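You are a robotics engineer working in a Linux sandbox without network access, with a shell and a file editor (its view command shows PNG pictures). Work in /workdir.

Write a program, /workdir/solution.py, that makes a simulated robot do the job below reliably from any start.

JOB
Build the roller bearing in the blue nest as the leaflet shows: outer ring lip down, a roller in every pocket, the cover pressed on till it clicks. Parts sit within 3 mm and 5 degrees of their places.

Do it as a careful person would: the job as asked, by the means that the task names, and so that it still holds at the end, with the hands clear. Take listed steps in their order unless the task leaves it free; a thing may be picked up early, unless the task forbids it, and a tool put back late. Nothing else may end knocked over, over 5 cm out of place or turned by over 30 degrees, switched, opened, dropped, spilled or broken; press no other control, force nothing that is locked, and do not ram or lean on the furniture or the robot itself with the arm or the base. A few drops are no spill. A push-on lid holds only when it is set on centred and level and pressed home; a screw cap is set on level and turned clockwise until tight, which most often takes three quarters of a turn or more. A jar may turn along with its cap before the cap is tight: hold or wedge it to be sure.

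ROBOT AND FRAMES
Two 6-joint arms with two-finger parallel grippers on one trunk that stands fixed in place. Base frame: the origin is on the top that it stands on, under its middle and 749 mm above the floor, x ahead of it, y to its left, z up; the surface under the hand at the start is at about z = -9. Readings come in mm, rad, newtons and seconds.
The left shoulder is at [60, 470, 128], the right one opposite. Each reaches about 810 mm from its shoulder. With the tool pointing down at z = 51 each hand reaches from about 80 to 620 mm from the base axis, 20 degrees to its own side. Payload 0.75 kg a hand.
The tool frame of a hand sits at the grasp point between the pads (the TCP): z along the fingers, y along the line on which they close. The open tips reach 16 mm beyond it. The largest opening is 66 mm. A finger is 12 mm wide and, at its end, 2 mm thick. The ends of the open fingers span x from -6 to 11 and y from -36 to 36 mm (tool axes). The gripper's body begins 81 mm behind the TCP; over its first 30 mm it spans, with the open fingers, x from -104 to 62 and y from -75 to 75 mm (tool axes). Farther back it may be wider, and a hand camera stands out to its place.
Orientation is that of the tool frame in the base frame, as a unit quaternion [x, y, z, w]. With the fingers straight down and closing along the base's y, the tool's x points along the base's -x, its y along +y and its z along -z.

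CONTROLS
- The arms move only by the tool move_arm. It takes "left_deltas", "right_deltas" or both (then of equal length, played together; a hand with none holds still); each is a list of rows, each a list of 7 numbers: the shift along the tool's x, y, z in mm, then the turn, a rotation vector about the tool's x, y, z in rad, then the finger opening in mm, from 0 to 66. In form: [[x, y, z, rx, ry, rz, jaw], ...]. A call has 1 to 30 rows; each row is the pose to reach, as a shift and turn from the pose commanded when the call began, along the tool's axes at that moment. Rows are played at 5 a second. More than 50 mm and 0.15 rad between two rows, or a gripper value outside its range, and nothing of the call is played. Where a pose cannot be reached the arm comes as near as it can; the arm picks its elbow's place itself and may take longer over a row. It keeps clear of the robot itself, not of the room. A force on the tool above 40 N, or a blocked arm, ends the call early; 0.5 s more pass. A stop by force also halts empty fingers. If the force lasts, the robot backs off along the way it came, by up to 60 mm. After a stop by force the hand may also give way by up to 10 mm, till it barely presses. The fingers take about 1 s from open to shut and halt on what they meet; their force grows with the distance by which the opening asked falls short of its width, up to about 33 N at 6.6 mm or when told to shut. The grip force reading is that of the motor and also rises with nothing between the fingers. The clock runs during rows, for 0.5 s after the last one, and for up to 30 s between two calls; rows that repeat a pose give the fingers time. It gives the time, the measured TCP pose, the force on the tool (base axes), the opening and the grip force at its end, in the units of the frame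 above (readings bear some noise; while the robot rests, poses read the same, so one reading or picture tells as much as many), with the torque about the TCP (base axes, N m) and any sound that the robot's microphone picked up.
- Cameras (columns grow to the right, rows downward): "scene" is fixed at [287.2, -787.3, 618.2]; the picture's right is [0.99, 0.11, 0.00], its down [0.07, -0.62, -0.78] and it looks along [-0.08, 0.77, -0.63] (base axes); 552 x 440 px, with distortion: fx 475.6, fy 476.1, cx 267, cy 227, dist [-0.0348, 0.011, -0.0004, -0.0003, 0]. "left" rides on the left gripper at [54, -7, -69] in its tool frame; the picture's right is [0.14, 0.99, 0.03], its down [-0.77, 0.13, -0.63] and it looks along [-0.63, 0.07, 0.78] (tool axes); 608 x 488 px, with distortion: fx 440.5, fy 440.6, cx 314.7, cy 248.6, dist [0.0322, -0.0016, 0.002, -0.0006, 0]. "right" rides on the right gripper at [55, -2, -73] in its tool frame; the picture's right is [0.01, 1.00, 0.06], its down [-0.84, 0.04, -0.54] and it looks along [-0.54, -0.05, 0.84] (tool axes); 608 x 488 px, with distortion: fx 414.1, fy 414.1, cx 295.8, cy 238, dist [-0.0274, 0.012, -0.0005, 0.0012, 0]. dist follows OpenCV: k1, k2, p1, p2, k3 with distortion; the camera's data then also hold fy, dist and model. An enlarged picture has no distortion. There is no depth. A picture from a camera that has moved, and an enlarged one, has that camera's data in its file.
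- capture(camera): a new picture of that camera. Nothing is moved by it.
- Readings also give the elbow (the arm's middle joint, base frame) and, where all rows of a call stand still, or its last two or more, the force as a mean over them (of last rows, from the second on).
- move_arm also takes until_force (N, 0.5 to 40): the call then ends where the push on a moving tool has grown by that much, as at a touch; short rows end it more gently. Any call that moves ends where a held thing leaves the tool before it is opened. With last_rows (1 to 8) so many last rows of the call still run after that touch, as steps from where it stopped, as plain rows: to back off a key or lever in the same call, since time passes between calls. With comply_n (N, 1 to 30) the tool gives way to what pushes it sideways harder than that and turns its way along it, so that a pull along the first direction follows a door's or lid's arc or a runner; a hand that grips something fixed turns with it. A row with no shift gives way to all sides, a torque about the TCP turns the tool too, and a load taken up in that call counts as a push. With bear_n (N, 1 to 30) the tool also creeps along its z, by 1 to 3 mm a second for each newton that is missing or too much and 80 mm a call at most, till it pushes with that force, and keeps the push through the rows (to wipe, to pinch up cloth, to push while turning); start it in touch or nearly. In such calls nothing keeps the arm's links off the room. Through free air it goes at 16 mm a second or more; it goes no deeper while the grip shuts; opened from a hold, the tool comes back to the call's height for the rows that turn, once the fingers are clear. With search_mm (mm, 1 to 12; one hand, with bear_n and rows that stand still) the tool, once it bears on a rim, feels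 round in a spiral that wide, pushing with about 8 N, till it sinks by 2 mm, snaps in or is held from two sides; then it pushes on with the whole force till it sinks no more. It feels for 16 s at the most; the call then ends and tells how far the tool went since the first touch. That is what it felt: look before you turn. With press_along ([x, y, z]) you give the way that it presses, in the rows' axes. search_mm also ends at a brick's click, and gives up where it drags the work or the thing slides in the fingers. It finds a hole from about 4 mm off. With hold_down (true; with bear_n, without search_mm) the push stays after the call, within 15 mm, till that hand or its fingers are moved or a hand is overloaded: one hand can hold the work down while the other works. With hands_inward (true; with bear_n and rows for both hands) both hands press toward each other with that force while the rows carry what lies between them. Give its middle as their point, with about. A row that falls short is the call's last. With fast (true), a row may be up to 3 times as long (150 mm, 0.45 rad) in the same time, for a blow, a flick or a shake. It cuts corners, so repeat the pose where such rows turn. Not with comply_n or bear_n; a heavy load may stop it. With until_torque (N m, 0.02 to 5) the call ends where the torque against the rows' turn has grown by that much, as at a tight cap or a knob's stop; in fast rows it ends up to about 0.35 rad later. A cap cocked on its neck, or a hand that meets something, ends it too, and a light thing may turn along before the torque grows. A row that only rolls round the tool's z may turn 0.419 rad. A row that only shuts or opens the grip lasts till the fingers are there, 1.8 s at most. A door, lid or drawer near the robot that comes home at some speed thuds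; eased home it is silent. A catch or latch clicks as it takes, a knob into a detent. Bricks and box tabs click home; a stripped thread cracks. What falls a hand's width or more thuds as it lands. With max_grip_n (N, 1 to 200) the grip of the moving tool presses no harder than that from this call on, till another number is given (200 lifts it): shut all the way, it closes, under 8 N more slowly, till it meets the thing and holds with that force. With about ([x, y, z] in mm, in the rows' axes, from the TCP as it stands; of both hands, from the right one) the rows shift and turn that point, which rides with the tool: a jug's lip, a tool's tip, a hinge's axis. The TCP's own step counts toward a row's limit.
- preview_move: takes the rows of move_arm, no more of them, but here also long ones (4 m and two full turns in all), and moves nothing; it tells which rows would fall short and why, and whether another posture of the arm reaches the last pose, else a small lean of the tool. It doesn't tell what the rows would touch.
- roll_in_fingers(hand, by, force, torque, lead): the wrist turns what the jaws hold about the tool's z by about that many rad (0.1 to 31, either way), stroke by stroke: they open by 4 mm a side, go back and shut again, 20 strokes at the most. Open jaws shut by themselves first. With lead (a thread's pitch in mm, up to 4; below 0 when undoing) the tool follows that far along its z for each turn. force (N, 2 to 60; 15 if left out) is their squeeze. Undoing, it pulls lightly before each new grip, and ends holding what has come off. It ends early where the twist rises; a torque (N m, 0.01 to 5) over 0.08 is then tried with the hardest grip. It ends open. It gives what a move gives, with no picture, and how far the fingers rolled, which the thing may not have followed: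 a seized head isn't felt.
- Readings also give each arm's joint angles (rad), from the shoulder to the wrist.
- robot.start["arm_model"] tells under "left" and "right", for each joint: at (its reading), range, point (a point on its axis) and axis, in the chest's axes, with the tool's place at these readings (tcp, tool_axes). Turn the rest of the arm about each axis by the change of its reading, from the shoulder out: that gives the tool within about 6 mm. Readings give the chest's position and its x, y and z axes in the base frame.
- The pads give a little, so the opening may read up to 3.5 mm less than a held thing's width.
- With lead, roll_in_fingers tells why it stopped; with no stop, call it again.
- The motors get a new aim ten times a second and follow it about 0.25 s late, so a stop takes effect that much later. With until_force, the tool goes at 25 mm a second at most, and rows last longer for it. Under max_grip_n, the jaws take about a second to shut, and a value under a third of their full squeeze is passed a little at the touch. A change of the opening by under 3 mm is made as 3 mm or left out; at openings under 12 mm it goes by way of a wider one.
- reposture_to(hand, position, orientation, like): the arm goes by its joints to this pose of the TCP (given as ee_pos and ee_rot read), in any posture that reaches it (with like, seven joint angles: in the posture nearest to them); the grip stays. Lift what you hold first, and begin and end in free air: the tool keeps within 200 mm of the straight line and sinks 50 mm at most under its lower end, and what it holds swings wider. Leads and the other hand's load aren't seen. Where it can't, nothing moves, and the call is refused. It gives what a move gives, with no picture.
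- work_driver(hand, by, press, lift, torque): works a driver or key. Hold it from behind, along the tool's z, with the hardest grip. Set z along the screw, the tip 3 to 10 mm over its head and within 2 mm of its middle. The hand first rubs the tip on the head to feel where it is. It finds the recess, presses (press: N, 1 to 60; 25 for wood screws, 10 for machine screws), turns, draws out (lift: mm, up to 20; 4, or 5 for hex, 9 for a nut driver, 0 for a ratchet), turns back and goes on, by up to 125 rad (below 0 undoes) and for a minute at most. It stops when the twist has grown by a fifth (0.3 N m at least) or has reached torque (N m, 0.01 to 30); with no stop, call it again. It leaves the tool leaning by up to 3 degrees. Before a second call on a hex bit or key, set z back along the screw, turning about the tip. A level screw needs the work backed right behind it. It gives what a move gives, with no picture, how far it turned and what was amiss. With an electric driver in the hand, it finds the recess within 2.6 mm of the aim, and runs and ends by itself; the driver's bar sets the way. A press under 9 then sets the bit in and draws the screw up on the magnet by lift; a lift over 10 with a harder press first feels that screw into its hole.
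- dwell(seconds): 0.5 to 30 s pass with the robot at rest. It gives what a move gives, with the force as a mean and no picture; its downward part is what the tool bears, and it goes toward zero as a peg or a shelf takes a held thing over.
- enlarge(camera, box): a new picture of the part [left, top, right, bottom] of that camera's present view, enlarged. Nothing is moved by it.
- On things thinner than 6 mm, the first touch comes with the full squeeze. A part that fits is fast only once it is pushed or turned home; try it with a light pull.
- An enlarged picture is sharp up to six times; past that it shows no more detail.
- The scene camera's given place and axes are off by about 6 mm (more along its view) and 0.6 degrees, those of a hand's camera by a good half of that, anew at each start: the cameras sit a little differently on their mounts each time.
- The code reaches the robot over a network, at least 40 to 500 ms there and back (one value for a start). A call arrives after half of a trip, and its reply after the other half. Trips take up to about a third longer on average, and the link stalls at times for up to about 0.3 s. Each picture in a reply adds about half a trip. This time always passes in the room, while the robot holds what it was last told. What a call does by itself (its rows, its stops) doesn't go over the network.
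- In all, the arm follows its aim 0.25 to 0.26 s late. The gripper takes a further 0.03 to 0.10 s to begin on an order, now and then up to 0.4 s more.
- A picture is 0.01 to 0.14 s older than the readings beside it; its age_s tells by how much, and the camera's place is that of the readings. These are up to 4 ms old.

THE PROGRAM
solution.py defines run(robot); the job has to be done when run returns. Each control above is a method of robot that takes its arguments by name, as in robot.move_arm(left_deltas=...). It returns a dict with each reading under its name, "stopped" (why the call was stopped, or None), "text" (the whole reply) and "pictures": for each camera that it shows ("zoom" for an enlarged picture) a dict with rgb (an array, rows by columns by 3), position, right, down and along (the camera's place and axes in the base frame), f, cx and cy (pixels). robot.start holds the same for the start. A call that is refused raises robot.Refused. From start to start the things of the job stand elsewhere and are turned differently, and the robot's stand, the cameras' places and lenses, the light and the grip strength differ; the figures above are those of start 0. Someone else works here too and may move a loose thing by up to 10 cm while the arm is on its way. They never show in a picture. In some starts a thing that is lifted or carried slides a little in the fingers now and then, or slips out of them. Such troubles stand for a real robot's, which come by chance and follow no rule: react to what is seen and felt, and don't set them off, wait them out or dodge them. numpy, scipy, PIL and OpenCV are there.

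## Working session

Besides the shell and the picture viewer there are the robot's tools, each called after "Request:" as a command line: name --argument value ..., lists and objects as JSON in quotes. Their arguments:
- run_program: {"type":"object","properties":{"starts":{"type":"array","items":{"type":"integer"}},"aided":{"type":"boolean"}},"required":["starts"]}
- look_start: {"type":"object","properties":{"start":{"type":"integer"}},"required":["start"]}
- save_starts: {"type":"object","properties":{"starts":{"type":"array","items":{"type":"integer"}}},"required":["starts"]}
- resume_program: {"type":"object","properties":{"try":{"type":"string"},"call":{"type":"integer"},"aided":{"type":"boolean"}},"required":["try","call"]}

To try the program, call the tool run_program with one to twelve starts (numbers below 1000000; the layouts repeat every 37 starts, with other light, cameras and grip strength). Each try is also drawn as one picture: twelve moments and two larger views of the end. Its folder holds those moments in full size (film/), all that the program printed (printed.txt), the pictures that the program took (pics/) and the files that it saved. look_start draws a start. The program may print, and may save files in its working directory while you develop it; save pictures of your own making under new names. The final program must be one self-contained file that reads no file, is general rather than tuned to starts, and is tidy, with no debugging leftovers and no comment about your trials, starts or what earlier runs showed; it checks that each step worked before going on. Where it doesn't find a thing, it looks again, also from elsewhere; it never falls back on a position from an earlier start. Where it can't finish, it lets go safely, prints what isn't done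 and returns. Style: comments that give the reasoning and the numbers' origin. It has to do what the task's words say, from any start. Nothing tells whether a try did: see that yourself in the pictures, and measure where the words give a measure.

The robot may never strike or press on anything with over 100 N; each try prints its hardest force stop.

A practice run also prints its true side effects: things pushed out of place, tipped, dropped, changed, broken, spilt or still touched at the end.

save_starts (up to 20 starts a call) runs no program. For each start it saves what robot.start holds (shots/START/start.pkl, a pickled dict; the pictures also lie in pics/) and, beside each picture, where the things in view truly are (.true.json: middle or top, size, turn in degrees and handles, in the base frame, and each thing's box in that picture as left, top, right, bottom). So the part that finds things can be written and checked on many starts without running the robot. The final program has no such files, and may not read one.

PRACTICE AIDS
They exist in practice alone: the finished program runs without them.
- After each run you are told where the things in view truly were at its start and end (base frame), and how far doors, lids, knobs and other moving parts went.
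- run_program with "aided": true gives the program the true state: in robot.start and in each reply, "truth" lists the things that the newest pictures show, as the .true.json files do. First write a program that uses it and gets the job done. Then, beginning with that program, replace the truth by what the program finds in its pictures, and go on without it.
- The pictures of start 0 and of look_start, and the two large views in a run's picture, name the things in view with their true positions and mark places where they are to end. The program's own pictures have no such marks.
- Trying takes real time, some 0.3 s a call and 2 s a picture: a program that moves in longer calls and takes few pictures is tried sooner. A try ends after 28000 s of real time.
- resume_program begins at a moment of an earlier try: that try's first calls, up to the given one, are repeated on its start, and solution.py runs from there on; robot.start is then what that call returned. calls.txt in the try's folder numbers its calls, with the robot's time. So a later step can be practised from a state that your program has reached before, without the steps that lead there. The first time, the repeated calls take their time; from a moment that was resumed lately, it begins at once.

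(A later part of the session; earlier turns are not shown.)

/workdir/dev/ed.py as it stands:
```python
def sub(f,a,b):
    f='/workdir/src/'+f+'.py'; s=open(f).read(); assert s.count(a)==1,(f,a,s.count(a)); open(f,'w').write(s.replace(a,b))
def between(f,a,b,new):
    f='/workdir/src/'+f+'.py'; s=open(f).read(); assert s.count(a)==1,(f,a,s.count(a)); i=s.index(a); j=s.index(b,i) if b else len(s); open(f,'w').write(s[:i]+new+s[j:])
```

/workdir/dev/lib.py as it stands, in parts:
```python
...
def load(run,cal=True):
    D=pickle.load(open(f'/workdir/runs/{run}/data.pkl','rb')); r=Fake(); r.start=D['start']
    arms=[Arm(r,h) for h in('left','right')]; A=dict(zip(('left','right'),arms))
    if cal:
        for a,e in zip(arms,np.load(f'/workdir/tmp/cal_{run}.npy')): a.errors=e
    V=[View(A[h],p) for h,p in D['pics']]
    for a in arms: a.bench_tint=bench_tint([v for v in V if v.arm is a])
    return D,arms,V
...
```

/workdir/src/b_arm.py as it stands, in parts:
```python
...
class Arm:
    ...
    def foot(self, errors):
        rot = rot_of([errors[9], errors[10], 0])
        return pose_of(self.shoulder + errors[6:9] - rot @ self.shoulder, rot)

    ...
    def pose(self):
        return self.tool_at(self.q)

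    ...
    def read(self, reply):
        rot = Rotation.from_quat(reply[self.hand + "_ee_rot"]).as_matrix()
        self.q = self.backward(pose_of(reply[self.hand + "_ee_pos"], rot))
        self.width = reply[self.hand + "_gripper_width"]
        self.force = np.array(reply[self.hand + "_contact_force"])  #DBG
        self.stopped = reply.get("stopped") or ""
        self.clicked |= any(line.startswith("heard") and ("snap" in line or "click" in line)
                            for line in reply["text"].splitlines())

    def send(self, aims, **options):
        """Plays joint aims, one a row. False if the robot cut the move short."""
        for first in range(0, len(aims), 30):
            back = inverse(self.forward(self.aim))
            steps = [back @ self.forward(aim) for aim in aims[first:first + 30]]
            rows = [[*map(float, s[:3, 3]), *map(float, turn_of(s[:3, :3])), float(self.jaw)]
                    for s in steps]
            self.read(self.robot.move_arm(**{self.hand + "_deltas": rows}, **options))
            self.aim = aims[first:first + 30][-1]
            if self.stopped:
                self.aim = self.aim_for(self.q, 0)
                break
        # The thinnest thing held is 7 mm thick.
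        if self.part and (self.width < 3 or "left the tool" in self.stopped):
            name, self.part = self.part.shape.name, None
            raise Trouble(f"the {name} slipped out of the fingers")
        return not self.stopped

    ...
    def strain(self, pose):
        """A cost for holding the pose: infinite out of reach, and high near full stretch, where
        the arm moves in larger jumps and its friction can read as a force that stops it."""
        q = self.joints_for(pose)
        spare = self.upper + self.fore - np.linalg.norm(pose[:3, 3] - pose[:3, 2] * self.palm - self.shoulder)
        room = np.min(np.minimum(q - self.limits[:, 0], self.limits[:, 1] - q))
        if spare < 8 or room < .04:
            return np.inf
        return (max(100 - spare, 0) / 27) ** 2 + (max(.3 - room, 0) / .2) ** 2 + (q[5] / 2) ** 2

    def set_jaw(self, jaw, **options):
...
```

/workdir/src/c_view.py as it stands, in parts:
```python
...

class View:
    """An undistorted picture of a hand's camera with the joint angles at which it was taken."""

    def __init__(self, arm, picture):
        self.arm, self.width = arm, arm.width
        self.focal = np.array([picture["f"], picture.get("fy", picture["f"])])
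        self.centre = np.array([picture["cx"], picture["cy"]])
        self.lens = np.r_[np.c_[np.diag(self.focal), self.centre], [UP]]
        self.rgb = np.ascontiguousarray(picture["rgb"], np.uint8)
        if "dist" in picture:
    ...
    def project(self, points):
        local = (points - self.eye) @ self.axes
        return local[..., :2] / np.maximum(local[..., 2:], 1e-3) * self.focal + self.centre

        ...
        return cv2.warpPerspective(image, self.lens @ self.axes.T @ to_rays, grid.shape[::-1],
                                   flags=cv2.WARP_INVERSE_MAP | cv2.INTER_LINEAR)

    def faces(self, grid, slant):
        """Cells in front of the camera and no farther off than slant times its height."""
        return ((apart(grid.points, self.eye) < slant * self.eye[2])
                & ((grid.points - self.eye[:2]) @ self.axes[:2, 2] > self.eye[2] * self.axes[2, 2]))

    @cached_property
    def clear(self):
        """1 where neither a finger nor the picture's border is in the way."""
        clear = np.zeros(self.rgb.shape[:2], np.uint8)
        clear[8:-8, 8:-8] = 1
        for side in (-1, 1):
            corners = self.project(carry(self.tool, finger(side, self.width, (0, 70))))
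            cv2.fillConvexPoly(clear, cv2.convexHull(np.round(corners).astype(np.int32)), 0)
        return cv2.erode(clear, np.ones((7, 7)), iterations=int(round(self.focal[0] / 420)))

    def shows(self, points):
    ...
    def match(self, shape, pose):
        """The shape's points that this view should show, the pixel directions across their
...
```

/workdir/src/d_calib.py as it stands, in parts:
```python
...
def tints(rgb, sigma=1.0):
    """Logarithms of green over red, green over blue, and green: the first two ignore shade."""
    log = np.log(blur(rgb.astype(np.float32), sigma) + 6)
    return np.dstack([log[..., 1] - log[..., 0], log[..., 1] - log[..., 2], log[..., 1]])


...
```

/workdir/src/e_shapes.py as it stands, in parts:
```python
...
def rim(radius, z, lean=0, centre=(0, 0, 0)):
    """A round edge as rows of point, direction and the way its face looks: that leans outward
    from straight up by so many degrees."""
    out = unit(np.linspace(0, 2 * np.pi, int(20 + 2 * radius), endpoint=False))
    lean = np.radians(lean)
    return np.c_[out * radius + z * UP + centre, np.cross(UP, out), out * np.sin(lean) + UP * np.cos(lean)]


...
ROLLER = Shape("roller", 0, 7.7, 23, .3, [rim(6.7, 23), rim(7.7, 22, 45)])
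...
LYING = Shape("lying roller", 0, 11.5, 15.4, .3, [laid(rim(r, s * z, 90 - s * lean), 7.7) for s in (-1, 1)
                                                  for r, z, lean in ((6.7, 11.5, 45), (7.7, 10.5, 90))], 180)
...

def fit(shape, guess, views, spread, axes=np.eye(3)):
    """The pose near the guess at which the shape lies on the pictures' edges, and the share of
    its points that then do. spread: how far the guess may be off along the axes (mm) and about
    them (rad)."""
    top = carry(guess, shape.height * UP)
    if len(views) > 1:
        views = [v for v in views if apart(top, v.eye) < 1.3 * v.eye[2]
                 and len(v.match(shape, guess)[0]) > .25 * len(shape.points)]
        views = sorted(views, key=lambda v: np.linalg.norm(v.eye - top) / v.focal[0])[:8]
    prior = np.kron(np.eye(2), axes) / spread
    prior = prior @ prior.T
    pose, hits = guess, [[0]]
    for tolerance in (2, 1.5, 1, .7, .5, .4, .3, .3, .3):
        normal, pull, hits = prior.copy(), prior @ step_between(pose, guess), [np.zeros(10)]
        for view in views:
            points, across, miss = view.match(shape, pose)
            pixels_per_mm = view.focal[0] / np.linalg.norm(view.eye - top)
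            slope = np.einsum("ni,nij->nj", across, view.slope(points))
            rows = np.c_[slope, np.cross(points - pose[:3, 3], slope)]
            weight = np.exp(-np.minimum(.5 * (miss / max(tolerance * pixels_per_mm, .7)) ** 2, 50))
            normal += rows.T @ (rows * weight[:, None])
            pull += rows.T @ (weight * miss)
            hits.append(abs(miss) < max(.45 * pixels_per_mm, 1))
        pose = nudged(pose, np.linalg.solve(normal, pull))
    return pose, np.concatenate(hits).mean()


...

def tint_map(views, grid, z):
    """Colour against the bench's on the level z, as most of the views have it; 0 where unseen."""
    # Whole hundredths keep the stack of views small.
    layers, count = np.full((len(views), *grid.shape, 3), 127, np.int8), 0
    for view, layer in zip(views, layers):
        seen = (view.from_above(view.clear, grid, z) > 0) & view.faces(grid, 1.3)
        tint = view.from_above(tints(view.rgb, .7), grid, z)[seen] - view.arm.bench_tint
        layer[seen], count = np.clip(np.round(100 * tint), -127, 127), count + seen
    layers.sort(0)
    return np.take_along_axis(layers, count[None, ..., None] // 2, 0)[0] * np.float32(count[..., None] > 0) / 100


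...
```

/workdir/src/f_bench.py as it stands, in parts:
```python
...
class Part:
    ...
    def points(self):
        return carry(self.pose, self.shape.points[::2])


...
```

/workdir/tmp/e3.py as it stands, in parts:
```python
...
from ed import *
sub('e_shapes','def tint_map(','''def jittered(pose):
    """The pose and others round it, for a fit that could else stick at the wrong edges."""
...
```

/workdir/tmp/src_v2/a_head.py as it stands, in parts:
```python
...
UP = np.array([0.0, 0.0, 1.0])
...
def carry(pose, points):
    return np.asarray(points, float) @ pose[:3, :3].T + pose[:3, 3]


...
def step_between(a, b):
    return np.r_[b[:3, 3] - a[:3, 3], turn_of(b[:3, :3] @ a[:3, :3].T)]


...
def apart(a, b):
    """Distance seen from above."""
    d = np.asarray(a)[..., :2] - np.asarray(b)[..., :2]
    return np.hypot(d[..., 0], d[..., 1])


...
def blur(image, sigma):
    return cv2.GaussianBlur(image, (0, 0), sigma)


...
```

```bash
cd /workdir && cat src/d_calib.py dev/hooks.py dev/lib.py dev/ed.py build.sh tmp/n.sh tmp/feat.py; ls; ls tmp | head -100; ls runs* 2>/dev/null | tail -30
```

```text
# ---------------------------------------------------------------- calibration

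def tints(rgb, sigma=1.0):
    """Logarithms of green over red, green over blue, and green: the first two ignore shade."""
    log = np.log(blur(rgb.astype(np.float32), sigma) + 6)
    return np.dstack([log[..., 1] - log[..., 0], log[..., 1] - log[..., 2], log[..., 1]])


def bench_tint(views):
    """The bench's colour in one camera: it fills most of the pictures' upper halves."""
    samples = np.concatenate([tints(v.rgb[:150:4, ::4]).reshape(-1, 3) for v in views])
    return np.median(samples[samples[:, 0] > 0], axis=0)


def bench_mask(view):
    """Pixels that show bare bench, its brown stains included, well away from any edge."""
    tint = tints(view.rgb, 1.5) - view.arm.bench_tint
    steep = np.hypot(*np.gradient(tint[..., 2]))
    bare = ((tint[..., 0] > -.42) & (tint[..., 0] < .25) & (blur(tint[..., 0], 8) > -.22)
            & (abs(tint[..., 1]) < .16) & (abs(tint[..., 2]) < .55) & (steep < .05))
    return cv2.erode(bare.astype(np.float32), np.ones((7, 7)), borderValue=0)


def bench_pattern(view, grid):
    """The bench's stains and mottling as this view shows them from above, and where it does."""
    shade = view.from_above(tints(view.rgb, .8)[..., 2], grid)
    seen = (view.from_above(view.bare, grid) > .99) & view.faces(grid, 1.3)
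    seen = seen.astype(np.float32)
    fine, coarse = (blur(shade * seen, s) / (blur(seen, s) + 1e-6) for s in (1, 5))
    return np.tanh((fine - coarse) / .04) * seen, seen > 0


def match_bench(views, reach):
    """Pixels of two views that show the same spot of the bench, sought within reach cells."""
    grid, half = Grid((-250, -800), (800, 800), 1.5), 16
    patterns, seen = zip(*(bench_pattern(v, grid) for v in views))
    covered = [cv2.blur(np.float32(s), (2 * half, 2 * half))[::half, ::half] > .7 for s in seen]
    matches = []
    for i, j in zip(*np.triu_indices(len(views), 1)):
        pairs = []
        for row, col in np.argwhere((covered[i] & covered[j])[3:-3, 3:-3]) * half + 3 * half:
            wide = half + reach
            score = cv2.matchTemplate(patterns[j][row - wide:row + wide, col - wide:col + wide],
                                      patterns[i][row - half:row + half, col - half:col + half],
                                      cv2.TM_CCORR_NORMED)
            _, best, _, (u, v) = cv2.minMaxLoc(score)
            if best > .6 and 0 < min(u, v) and max(u, v) < 2 * reach:
                pairs.append([col, row, col + u - reach + vertex(*score[v, u - 1:u + 2]),
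                              row + v - reach + vertex(*score[v - 1:v + 2, u])])
        if len(pairs) >= 5:
            here, there = np.hsplit(np.array(pairs, float), 2)
            agree = cv2.estimateAffine2D(here.copy(), there.copy(), ransacReprojThreshold=2.5)[1][:, 0] > 0
            if agree.sum() >= 5:
                here, there = (np.pad(grid.place(p[agree]), ((0, 0), (0, 1))) for p in (here, there))
                matches.append((i, j, views[i].project(here), views[j].project(there)))
    return matches


def calibrate(arms, views, reaches):
    """Finds the arms' errors as those under which all views agree on the bench's pattern."""
    size = len(Arm.SPREAD)
    spread = np.diag(np.tile(Arm.SPREAD, 2) ** 2)
    # Both feet stand on one stand, whose height against the bench is known to about 1 cm.
    spread[np.ix_([8, size + 8], [8, size + 8])] += 10 ** 2
    prior = np.linalg.inv(spread)
    for reach in reaches:
        matches = match_bench(views, reach)
        for tolerance in (20, 10, 5, 2, 1, 1)[0 if reach > 10 else 3:]:
            effects = np.zeros((len(views), 6, 2 * size))
            for view, effect in zip(views, effects):
                for k, change in enumerate(np.eye(size) * 1e-5):
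                    moved = view.arm.camera_at(view.q, view.arm.errors + change)
                    effect[:, arms.index(view.arm) * size + k] = step_between(view.pose, moved) / 1e-5
            normal, pull = prior.copy(), prior @ np.concatenate([a.errors for a in arms])
            for i, j, here, there in matches:
                spots = views[i].cast(here)
                miss, slope = views[j].project(spots) - there, views[j].slope(spots)
                ray_i, ray_j = (spots - views[i].eye)[:, None], (spots - views[j].eye)[:, None]
                along = slope - np.sum(slope * ray_i / ray_i[..., 2:], -1, keepdims=True) * UP
                rows = (np.dstack([along, np.cross(ray_i, along)]) @ effects[i]
                        - np.dstack([slope, np.cross(ray_j, slope)]) @ effects[j]).reshape(-1, 2 * size)
                # The patches overlap and recur in many pairs, so each counts as good to 2 px only.
                weight = np.repeat(1 / (1 + np.sum(miss ** 2, 1) / tolerance ** 2), 2) / 2 ** 2
                normal += rows.T @ (rows * weight[:, None])
                pull += rows.T @ (weight * miss.ravel())
            for arm, step in zip(arms, np.split(np.linalg.solve(normal, pull), 2)):
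                arm.errors = arm.errors - step
            for view in views:
                view.place()
    misses = [np.linalg.norm(views[j].project(views[i].cast(a)) - b, axis=1) for i, j, a, b in matches]
    return np.concatenate(misses or [[np.inf]]), normal



import pickle, traceback
np.set_printoptions(suppress=True, linewidth=200, precision=2)
LOG = dict(views=[], sends=[])
def fmt(x):
    if isinstance(x, (list, tuple)): return '[' + ' '.join(fmt(y) for y in x) + ']'
    if isinstance(x, np.ndarray): return '[' + ' '.join('%.1f' % y for y in x.ravel()) + ']'
    if isinstance(x, (float, np.floating)): return '%.2f' % x
    return str(x)
NOTES = []
def note(*a):
    NOTES.append(' '.join(['%3d' % len(LOG['views']), *map(fmt, a)]))
    open('notes.txt', 'a').write(NOTES[-1] + '\n')
_init = View.__init__
def init(self, arm, picture):
    _init(self, arm, picture)
    LOG['views'].append((self, dict(hand=arm.hand, width=arm.width, pic={k: v for k, v in picture.items() if k != 'rgb'})))
View.__init__ = init
_read = Arm.read
def read(self, reply):
    _read(self, reply)
    LOG['sends'].append((self.hand, len(LOG['views']), self.q, self.width, self.force, reply['text']))
    odd = [l for l in reply['text'].split('\n') if l and not l.startswith(('left_', 'right_', 'time_s', 'chest'))]
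    odd = [l for l in odd if any(w in l for w in ('reach', 'heard', 'ound', 'click', 'thud', 'topp', 'short', 'left the', 'clear of'))]
    if odd and len(LOG['sends']) > 2: note('   !', self.hand, ' | '.join(odd)[:260])
Arm.read = read
_job = Job.__init__
def job(self, robot):
    _job(self, robot); LOG['job'] = self
Job.__init__ = job
_run = run
def run(robot):
    try: _run(robot)
    except Trouble as t: print("GAVE UP", t)
    except Exception: print(traceback.format_exc()[-900:])
    j = LOG['job']
    print('fitted', j.bench and len(j.bench.fitted), 'click', j.clicked, 'circles', sum(' circle ' in n for n in NOTES), 'presses', sum(' press 6 3' in n for n in NOTES), 'stops', sum('passed its limit' in n for n in NOTES))
    for n in [n for n in NOTES if 'TROUBLE' in n][:8]: print(n.replace('TROUBLE ', ''))
    pickle.dump(dict(views=[dict(d, info=getattr(v, 'info', None)) for v, d in LOG['views']], sends=LOG['sends'], start=dict(robot.start),
                     errors=[a.errors for a in j.arms], scale=NEST.scale, nest=j.bench and j.bench.nest), open('log.pkl', 'wb'))
import glob,pickle,sys,time,types,numpy as np,cv2
sys.path[:0]=['/workdir/tmp']
from mont import mont,plot
np.set_printoptions(suppress=True,linewidth=200,precision=2)
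S=types.ModuleType('S'); sys.modules['S']=S
for f in sorted(glob.glob('/workdir/src/[a-z]_*.py')): exec(compile(open(f).read(),f,'exec'),S.__dict__)
globals().update({k:v for k,v in S.__dict__.items() if not k.startswith('__')})
class Fake: pass
def load(run,cal=True):
    D=pickle.load(open(f'/workdir/runs/{run}/data.pkl','rb')); r=Fake(); r.start=D['start']
    arms=[Arm(r,h) for h in('left','right')]; A=dict(zip(('left','right'),arms))
    if cal:
        for a,e in zip(arms,np.load(f'/workdir/tmp/cal_{run}.npy')): a.errors=e
    V=[View(A[h],p) for h,p in D['pics']]
    for a in arms: a.bench_tint=bench_tint([v for v in V if v.arm is a])
    return D,arms,V
RUNS=sorted([f.split('/')[-2] for f in glob.glob('/workdir/runs/01[34]_start*/data.pkl')],key=lambda r:int(r.split('start')[1]))
def load7(run):
    D=pickle.load(open(f'/workdir/runs/{run}/data.pkl','rb')); r=Fake(); r.start=D['start']
    arms=[Arm(r,h) for h in('left','right')]; A=dict(zip(('left','right'),arms))
    for a,e in zip(arms,np.load(f'/workdir/tmp/cal_{run}.npy')): a.errors=e
    V=[View(A[p['h']],p['pic']) for p in D['pics']]
    for v,p in zip(V,D['pics']): v.tag=p['tag']
    return D,arms,V
def note(*a): print(*[np.round(x,2).tolist() if isinstance(x,(np.ndarray,float,np.floating)) else x for x in a])
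S.note=lambda *a:None
def log(run):
    D=pickle.load(open(f'/workdir/runs/{run}/log.pkl','rb')); r=Fake(); r.start=D['start']
    arms=[Arm(r,h) for h in('left','right')]; D['A']=dict(zip(('left','right'),arms))
    for a,e in zip(arms,D['errors']): a.errors=e
    for s in SHAPES: s.resize(D['scale'])
    fs=[f for f in sorted(glob.glob(f'/workdir/runs/{run}/pics/*.png'),key=lambda f:int(f.split('/')[-1].split('_')[0])) if '/000_' not in f]
    def view(n):
        d=D['views'][n-1]; v=View(D['A'][d['hand']],dict(d['pic'],rgb=cv2.imread(fs[n-1])[...,::-1])); v.width=d['width']; v.info=d['info']; return v
    D['view']=view; D['arms']=arms
    for a in arms: a.bench_tint=bench_tint([view(n) for n in range(1,47) if D['views'][n-1]['hand']==a.hand])
    return D
def sub(f,a,b):
    f='/workdir/src/'+f+'.py'; s=open(f).read(); assert s.count(a)==1,(f,a,s.count(a)); open(f,'w').write(s.replace(a,b))
def between(f,a,b,new):
    f='/workdir/src/'+f+'.py'; s=open(f).read(); assert s.count(a)==1,(f,a,s.count(a)); i=s.index(a); j=s.index(b,i) if b else len(s); open(f,'w').write(s[:i]+new+s[j:])
#!/bin/bash
cd /workdir
if [ "$1" = final ]; then cat src/[a-z]_*.py | grep -v '#DBG' > solution.py; else cat src/[a-z]_*.py dev/hooks.py $@ > solution.py; fi
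python3 -c "import solution"
#!/bin/bash
# n.sh RUN from to [width]
awk -v a=$2 -v b=$3 '$1>=a && $1<=b' /workdir/runs/$1/notes.txt | grep -v " over \|lower\|pockets\|bearing\|inspect\|nest\|hold\|found [oci]" | sed 's/the force on the tool passed its limit//; s/(the readings.*//; s/; the commanded.*//' | cut -c1-${4:-125}
import sys,re; sys.path[:0]=['/workdir/dev']
from lib import *
C=pickle.load(open('/workdir/tmp/cands.pkl','rb')); last=None; R=[]
for run,ns,ly,q,u,true in C:
    if run!=last: D=log(run); cache={}; last=run
    for n in ns:
        if n not in cache: cache[n]=D['view'](n); cache[n].t=tints(cache[n].rgb,.7)-cache[n].arm.bench_tint
    sh=LYING if ly else ROLLER; V=[cache[n] for n in ns]; top=carry(q,sh.height*UP)
    if len(V)>1:
        V=[v for v in V if apart(top,v.eye)<1.3*v.eye[2] and len(v.match(sh,q)[0])>.25*len(sh.points)]
        V=sorted(V,key=lambda v:np.linalg.norm(v.eye-top)/v.focal[0])[:8]
    F=[]
    for v in V:
        def smp(P):
            px=v.project(carry(q,P*sh.scale)).astype(np.float32)
            return cv2.remap(v.t.astype(np.float32),px[...,0],px[...,1],cv2.INTER_LINEAR)
        if ly:
            line=lambda xs:np.array([[(x,7.7*np.sin(a),7.7+7.7*np.cos(a)) for x in xs] for a in np.radians([-30,-15,0,15,30])])
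            c=smp(line(np.linspace(-9,9,13))); e=smp(line([-14,14]))
            ends=np.abs(e-c[:,[0,-1]]).sum(-1).mean(0).min()
        else:
            c=smp(np.concatenate([rim(r,23)[:,:3] for r in (2.5,5)])[None]); e=smp(rim(10,23)[None,:,:3]); ends=np.percentile(np.abs(e-c.mean(1)).sum(-1),20)
        un=np.abs(c-np.median(c,1,keepdims=True)).sum(-1).mean()
        ppm=v.focal[0]/np.linalg.norm(v.eye-top)
        ch=np.mean([np.mean(abs(v.match(sh,shifted(q,d))[2])<max(.45*ppm,1)) for d in 5*unit(np.arange(6)*1.05)])
        F.append([un,np.mean(c[...,1]-c[...,0]),-c[...,0].mean(),ends,ch])
    R.append([ly,len(ns)==1,true,u,*(np.median(F,0) if F else [9]*5)])
R=np.array(R); np.save('/workdir/tmp/feat.npy',R)
for ly in (0,1):
  for close in (0,1):
    for t in (1,0):
        r=R[(R[:,0]==ly)&(R[:,1]==close)&(R[:,2]==t)]
        print('lying' if ly else 'stand','close' if close else 'multi',t,len(r),*[n+str(np.percentile(r[:,3+i],[0,10,50,90,100]).round(2).tolist()) for i,n in enumerate(['sup','unev','warm','pale','ends','chance'])])
build.sh
dev
pics
runs
shots
solution.py
src
start0
tmp
007_start13_ba.pkl
007_start20_ba.pkl
007_start4_ba.pkl
an1.py
an2.py
area.py
b_013_start0.png
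b_013_start1.png
b_013_start12.png
b_013_start13.png
b_013_start16.png
b_013_start17.png
b_013_start20.png
b_013_start28.png
b_013_start33.png
b_013_start5.png
b_013_start6.png
b_013_start7.png
b_014_start22.png
b_014_start24.png
b_014_start31.png
b_014_start34.png
b_014_start35.png
b_014_start38.png
bench_013_start0.pkl
bench_013_start1.pkl
bench_013_start12.pkl
bench_013_start13.pkl
bench_013_start16.pkl
bench_013_start17.pkl
bench_013_start20.pkl
bench_013_start28.pkl
bench_013_start33.pkl
bench_013_start5.pkl
bench_013_start6.pkl
bench_013_start7.pkl
bench_014_start22.pkl
bench_014_start24.pkl
bench_014_start31.pkl
bench_014_start34.pkl
bench_014_start35.pkl
bench_014_start38.pkl
cal.py
cal7.py
cal_007_start13.npy
cal_007_start20.npy
cal_007_start4.npy
cal_013_start0.npy
cal_013_start1.npy
cal_013_start12.npy
cal_013_start13.npy
cal_013_start16.npy
cal_013_start17.npy
cal_013_start20.npy
cal_013_start28.npy
cal_013_start33.npy
cal_013_start5.npy
cal_013_start6.npy
cal_013_start7.npy
cal_014_start22.npy
cal_014_start24.npy
cal_014_start31.npy
cal_014_start34.npy
cal_014_start35.npy
cal_014_start38.npy
cands.pkl
cands.py
cen.py
det.py
det2.py
det3.py
det4.py
dip.py
dip2.py
e1.py
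e2.py
e3.py
e4.py
feat.npy
feat.py
fing.py
fr.py
geo.py
geo2.py
gr.py
ih.py
ly.py
m1.png
m2.png
m4.py
mont.py
n.sh
no.py
o1
o1.py
o2
pics.py
pl.py
pl1.txt
pl2.txt
016_start5
017_start0
017_start1
017_start12
017_start5
018_start0
019_start0
019_start1
019_start12
019_start22
019_start35
019_start5
020_start0
020_start1
020_start12
020_start16
020_start24
020_start31
020_start34
020_start35
020_start5
021_start1
021_start13
021_start17
021_start20
021_start28
021_start33
021_start35
021_start6
021_start7
```

```bash
cd /workdir && cp -r src tmp/src_v3 && grep -h -B6 "out of reach, app" runs/021_start1/notes.txt | cut -c1-330 | head -24; echo; grep -h -B4 "out of reach, app" runs/021_start7/notes.txt | cut -c1-200 | head -12; cat tmp/wall.py; cat tmp/pl.py; cat tmp/cands.py
```

```text
 88     lower 0 [0.9 0.0 1.3] [0.4 2.1 4.1]
 89   bearing [-0.0 0.1 -0.0]
 89   inspect [0.2 0.0 0.1] 0.01 0.77
 89   pockets 9 [72 69 -16 72 74 68 72 74 67 69]
 89 upright costs 20.21
 89 TAKE lying roller [136.8 -370.1 13.0] -> [240.0 -460.0 0.0] right 14.09 lean -24.00 roll [24.00 3.00]
 89    ! right right hand out of reach, approached as far as the arm can: row 17 (row 17: the arm would meet the robot's body; short by 4.0 mm and 0.017 rad)
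 90   see [-5.6 -4.3 0.0] 0.50
 90    ! right right hand out of reach, approached as far as the arm can: row 2 (row 2: the arm would meet the robot's body; short by 13.0 mm and 0.0 rad)
 90    ! right right hand out of reach, approached as far as the arm can: row 1 (row 1: the arm would meet the robot's body; short by 9.0 mm and 0.0 rad)
 90    ! right right hand out of reach, approached as far as the arm can: row 1 (row 1: the arm would meet the robot's body; short by 18.0 mm and 0.105 rad)
 90    ! right right hand out of reach, approached as far as the arm can: row 1 (row 1: the arm would meet the robot's body; short by 15.0 mm and 0.087 rad)
 90    ! right right hand out of reach, approached as far as the arm can: row 2 (row 2: the arm would meet the robot's body; short by 4.0 mm and 0.0 rad)

import sys; sys.path[:0]=['/workdir/dev']
from lib import *
I=[]
runs=sorted({r.split('_')[-1]:r.split('/')[-1] for r in sorted(glob.glob('/workdir/runs/02[01]_*')) if glob.glob(r+'/log.pkl')}.values())+['019_start22']
for run in runs[:18]:
    D=log(run); V=[D['view'](n) for n in range(1,47)]
    B=Bench.__new__(Bench); S.Bench.take_stock=lambda *a:None; S.Bench.find_nest=lambda s,v:D['nest'].copy(); B.__init__(D['arms'],V)
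    grid=Grid((300,-700),(800,700),2.0)
    tint=tint_map(V,grid,0)
    im=np.uint8(np.clip(np.dstack([.3-tint[...,1]+tint[...,2]/3,.3+tint[...,2]/3,.3-tint[...,0]+tint[...,2]/3])*300,0,255)*tint.any(-1)[...,None])
    def line(P,c): cv2.polylines(im,[np.int32(grid.cells(P).T[:,::-1])],False,c,1)
    line(carry(B.leaflet,[(100,-220,0),(0,-220,0),(0,220,0),(100,220,0)]),(0,255,0))
    if hasattr(B,'wall'): line(carry(B.wall,[(0,-700,0),(0,700,0)]),(0,255,255)); print(run,B.wall[:2,3],np.degrees(heading(B.wall[:3,0])).round())
    else: line(np.array([(620,-700,0),(620,700,0)]),(0,255,255))
    im=cv2.resize(im,None,fx=.72,fy=.72,interpolation=cv2.INTER_AREA); cv2.putText(im,run[4:],(2,14),0,.5,(0,255,255)); I.append(im)
I+=[I[0]*0]*(18-len(I))
cv2.imwrite('/workdir/tmp/m1.png',np.vstack([np.hstack(I[i:i+9]) for i in (0,9)]))
import sys,os,warnings; sys.path[:0]=['/workdir/dev']; warnings.simplefilter('ignore')
from lib import *
def bench(run,fresh=False):
    D,arms,V=load(run); f=f'/workdir/tmp/bench_{run}.pkl'
    if fresh or not os.path.exists(f):
        B=Bench(arms,V); pickle.dump((dict(B.__dict__,parts=[(SHAPES.index(p.shape),p.pose,p.support) for p in B.parts],whole=None),NEST.scale),open(f,'wb'))
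    d,s=pickle.load(open(f,'rb')); B=Bench.__new__(Bench); B.__dict__=d; B.parts=[Part(SHAPES[i],p,u) for i,p,u in d['parts']]
    for x in SHAPES: x.resize(s)
    return B,arms,V
def desc(m):
    if np.isinf(m.cost): return 'INF'
    sp=lambda p:m.arm.upper+m.arm.fore-np.linalg.norm(p[:3,3]-p[:3,2]*200-m.arm.shoulder)
    return '%s%.0f/%d/%d,%d'%(m.arm.hand[0],m.cost,round(-np.degrees(np.arcsin(m.grip.tool[2,0]))),sp(m.start@m.grip.tool),sp(m.goal@m.grip.tool))
if __name__=='__main__':
  for run in [r for r in RUNS if r.split('start')[1] in sys.argv[1:]]:
    B,arms,V=bench(run); o=[]; t=time.time()
    for p in B.parts:
        if p.shape is LYING: o.append('LY(%d,%d %.2f) %s|%s'%(*p.place[:2],p.support,desc(plan_upright(B,arms,p)),desc(plan_aside(B,arms,p)))); continue
        m=plan(B,arms,p,grips_of(p.shape),[(0,turned(B.seat_pose(s))) for s in SEATS[p.shape]])
        if m.cost>8 or p.support<.55: o.append('%s(%d,%d %.2f) %s'%(p.shape.name[:3],*p.place[:2],p.support,desc(m)))
    print(run[9:],'nest',B.nest[:2,3].round(),len(B.parts),len(B.spots),'%.0fs'%(time.time()-t),*o,flush=True)
import sys,re; sys.path[:0]=['/workdir/dev']
from lib import *
T={'020_start35':[(352,-56),(265.6,-143),(140.5,-114),(140,-240)],'020_start16':[(180,-105),(285,20),(282,16),(485,-120),(220,158),(160,1),(80,58)],
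'020_start12':[(380,-368)],'019_start22':[(353,-207)],'021_start35':[(352,-56),(265,-143),(334,-175)],'021_start7':[(138,-42),(207,147),(356,59)],
'021_start20':[(375,-177),(208,-178),(421,-120),(472,-242)],'021_start28':[(176,-78),(286,21)],'021_start33':[(405,-345),(297,-100)],'021_start6':[],'021_start1':[]}
out=[]
for run in T:
    D=log(run); L=open(f'/workdir/runs/{run}/notes.txt').read().strip().split('\n'); cache={}
    def view(n):
        if n not in cache: cache[n]=D['view'](n)
        return cache[n]
    ok=[];tk=None
    for l in L:
        m=re.match(r' *(\d+) TAKE (lying )?roller \[(.*?)\]',l)
        if m: tk=np.array(m[3].split(),float)
        elif 'TAKE' in l: tk=None
        if ' shut ' in l and tk is not None and tk[2]<18 and -2.5<float(l.split()[-1])<0: ok.append(tk[:2])
    for i,l in enumerate(L):
        m=re.match(r' *(\d+) (TAKE|found) (lying )?roller \[(.*?)\] (\S+)',l)
        if not m: continue
        n=int(m[1]); p=np.array(m[4].split(),float); sh=LYING if m[3] else ROLLER
        if m[2]=='TAKE': ns=[n+1]; sp=SLIDING
        else:
            prev=max([int(x[:3]) for x in L[:i] if int(x[:3])<n and 'way' not in x and '!' not in x]+[0]); ns=list(range(max(prev+1,n-45 if n==46 else n-29),n+1)); sp=SLIDING
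        if ns[-1]>len(D['views']): continue
        V=[view(k) for k in ns]
        G=[pose_of(p,rot_z(np.radians(a))) for a in (range(0,180,12) if m[3] else [0])]
        q,u=best_fit(sh,G if m[3] or len(V)>1 else jittered(G[0]),V,sp)
        true=p[2]<18 and (any(apart(p,np.array(t))<8 for t in ok+(T[run] if m[3] else [])) or (not m[3] and u>.57 and len(V)>1))
        out.append((run,ns,sh is LYING,q,u,bool(true)))
    print(run,len(out),flush=True)
pickle.dump(out,open('/workdir/tmp/cands.pkl','wb'))
```

```bash
cd /workdir && cat > tmp/e1.py <<'EOF'
import sys; sys.path[:0]=['/workdir/dev']
from ed import *
# ---- arm
sub('b_arm','''        self.stopped = reply.get("stopped") or ""
''','''        self.stopped = reply.get("stopped") or "fell short" * ("out of reach" in reply["text"])
''')
sub('b_arm','''        """Plays joint aims, one a row. False if the robot cut the move short."""
''','''        """Plays joint aims, one a row unless a row would be too long. False if the robot cut the
        move short."""
        legs = list(zip([self.aim, *aims], aims))
        lengths = [np.linalg.norm(step_between(*map(self.forward, leg)).reshape(2, 3), axis=1) for leg in legs]
        aims = [aim for leg, length in zip(legs, lengths) for aim in np.linspace(*leg, 2 + int(max(length / [49, .14])))[1:]]
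''')
sub('b_arm','''        the arm moves in larger jumps and its friction can read as a force that stops it."""''',
'''        the arm moves in larger jumps and its friction can read as a force that stops it, and near
        its own foot."""''')
sub('b_arm','''        return (max(100 - spare, 0) / 27) ** 2 + (max(.3 - room, 0) / .2) ** 2 + (q[5] / 2) ** 2
''','''        return ((max(100 - spare, 0) / 27) ** 2 + (max(.3 - room, 0) / .2) ** 2 + (q[5] / 2) ** 2
                + (max(180 - apart(pose[:3, 3], self.shoulder), 0) / 10) ** 2)
''')
# ---- views
sub('d_calib','''def tints(rgb, sigma=1.0):
    """Logarithms of green over red, green over blue, and green: the first two ignore shade."""
    log = np.log(blur(rgb.astype(np.float32), sigma) + 6)
    return np.dstack([log[..., 1] - log[..., 0], log[..., 1] - log[..., 2], log[..., 1]])


''','')
sub('c_view','''class View:
''','''def tints(rgb, sigma=1.0):
    """Logarithms of green over red, green over blue, and green: the first two ignore shade."""
    log = np.log(blur(rgb.astype(np.float32), sigma) + 6)
    return np.dstack([log[..., 1] - log[..., 0], log[..., 1] - log[..., 2], log[..., 1]])


class View:
''')
sub('c_view','''    @cached_property
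    def edges(self):
''','''    def tint_at(self, points):
        """Colour against the bench's at rows of points."""
        pixels = np.float32(self.project(points))
        rgb = np.mean([cv2.remap(self.rgb, pixels[..., 0] + x, pixels[..., 1] + y, cv2.INTER_LINEAR)
                       for x in (-.6, .6) for y in (-.6, .6)], 0)
        return tints(rgb, .1) - self.arm.bench_tint

    @cached_property
    def edges(self):
''')
sub('e_shapes','''def fit(shape, guess, views, spread, axes=np.eye(3)):
''','''def best_views(shape, pose, views):
    """The sharpest of the views that show the shape steeply enough."""
    top = carry(pose, shape.height * UP)
    if len(views) > 1:
        views = [v for v in views if apart(top, v.eye) < 1.3 * v.eye[2]
                 and len(v.match(shape, pose)[0]) > .25 * len(shape.points)]
    return sorted(views, key=lambda v: np.linalg.norm(v.eye - top) / v.focal[0])[:8]


def fit(shape, guess, views, spread, axes=np.eye(3)):
''')
between('e_shapes','''    top = carry(guess, shape.height * UP)
''','''    prior = np.kron(np.eye(2), axes)''','''    top, views = carry(guess, shape.height * UP), best_views(shape, guess, views)
''')
sub('e_shapes','''def tint_map(views, grid, z):
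''','''def doubt(shape, pose, views):
    """What the colours take off the support of a roller, whose few edges are easily mistaken.
    Its skin is even, pale steel, and differs from what lies just beyond its ends."""
    if shape is LYING:
        skin, beyond = (np.array([[(x, 7.7 * np.sin(a), 7.7 + 7.7 * np.cos(a)) for x in xs] for a in np.linspace(-.5, .5, 5)])
                        for xs in (np.linspace(-9, 9, 13), (-14, 14)))
    elif shape is ROLLER:
        skin, beyond = np.r_[rim(2.5, 23), rim(5, 23)][None, :, :3], rim(10, 23)[None, :, :3]
    else:
        return 0
    traits = []
    for view in best_views(shape, pose, views):
        inside, outside = (view.tint_at(carry(pose, points * shape.scale)) for points in (skin, beyond))
        uneven, contrast = (abs(tint - np.median(inside, 1, keepdims=True)).sum(-1).mean(0) for tint in (inside, outside))
        green, yellow, _ = inside.mean((0, 1))
        traits.append([uneven.mean(), np.sort(contrast)[len(contrast) // 5], yellow - green, -2 * green])
    traits = np.median(traits or [np.ones(4)], 0)
    return abs(traits - np.clip(traits, [0, .3, -.05, .12], [.1, np.inf, .35, .6])).sum()


def tint_map(views, grid, z):
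''')
EOF
python3 tmp/e1.py && cat > tmp/feat2.py <<'EOF'
import sys,re; sys.path[:0]=['/workdir/dev']
from lib import *
C=pickle.load(open('/workdir/tmp/cands.pkl','rb')); last=None; R=[]
for run,ns,ly,q,u,true in C:
    if run!=last: D=log(run); cache={}; last=run
    for n in ns:
        if n not in cache: cache[n]=D['view'](n)
    sh=LYING if ly else ROLLER; V=[cache[n] for n in ns]
    R.append([ly,len(ns)==1,true,u,u-doubt(sh,q,V),len(best_views(sh,q,V)),q[2,3],apart(q[:3,3],D['nest'][:3,3])])
R=np.array(R)
for ly in (0,1):
  for close in (0,1):
    for t in (1,0):
        r=R[(R[:,0]==ly)&(R[:,1]==close)&(R[:,2]==t)]
        if not len(r): continue
        print('lying' if ly else 'stand','close' if close else 'multi',t,len(r),np.percentile(r[:,4],[0,5,10,50,90,95,100]).round(2), '' if t else r[np.argsort(-r[:,4])[:7],4:].round(2).tolist())
EOF
time python3 tmp/feat2.py
```

```text
stand multi 1 161 [0.14 0.61 0.63 0.7  0.78 0.79 0.86] 
stand multi 0 37 [-2.09 -1.3  -0.85  0.21  0.53  0.56  0.59] [[0.59, 1.0, 32.4, 27.9], [0.59, 1.0, 22.3, 32.37], [0.55, 1.0, 22.4, 36.36], [0.55, 8.0, -0.8, 215.49], [0.53, 1.0, 42.0, 21.05], [0.52, 5.0, 0.2, 310.99], [0.5, 1.0, 36.3, 28.34]]
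stand close 1 110 [0.14 0.76 0.79 0.86 0.87 0.87 0.87] 
stand close 0 17 [-2.46 -1.65 -1.12 -0.12  0.75  0.77  0.85] [[0.85, 1.0, -0.79, 214.92], [0.75, 1.0, 22.4, 37.96], [0.75, 1.0, 22.29, 31.8], [0.55, 1.0, 33.89, 27.78], [0.52, 1.0, 31.7, 39.93], [0.49, 1.0, 32.6, 38.88], [0.33, 1.0, 11.4, 866.21]]
lying multi 1 93 [-0.07  0.39  0.42  0.52  0.59  0.63  0.67] 
lying multi 0 53 [-1.2  -0.97 -0.9  -0.09  0.33  0.38  0.61] [[0.61, 3.0, -0.0, 158.58], [0.49, 2.0, -0.0, 798.49], [0.41, 1.0, 13.0, 332.31], [0.37, 1.0, 7.5, 234.1], [0.36, 2.0, 43.6, 45.52], [0.33, 3.0, 35.3, 37.48], [0.32, 3.0, 36.6, 43.4]]
lying close 1 27 [0.39 0.42 0.49 0.69 0.79 0.8  0.82] 
lying close 0 31 [-1.06 -0.95 -0.89 -0.24  0.1   0.46  0.77] [[0.77, 1.0, -0.0, 159.13], [0.51, 1.0, 32.6, 39.54], [0.4, 1.0, 13.0, 332.29], [0.1, 1.0, 31.3, 40.12], [0.09, 1.0, 35.3, 39.4], [0.03, 1.0, 32.7, 42.06], [0.02, 1.0, 0.0, 799.9]]
real	0m55.420s
user	0m54.453s
sys	0m2.530s
```

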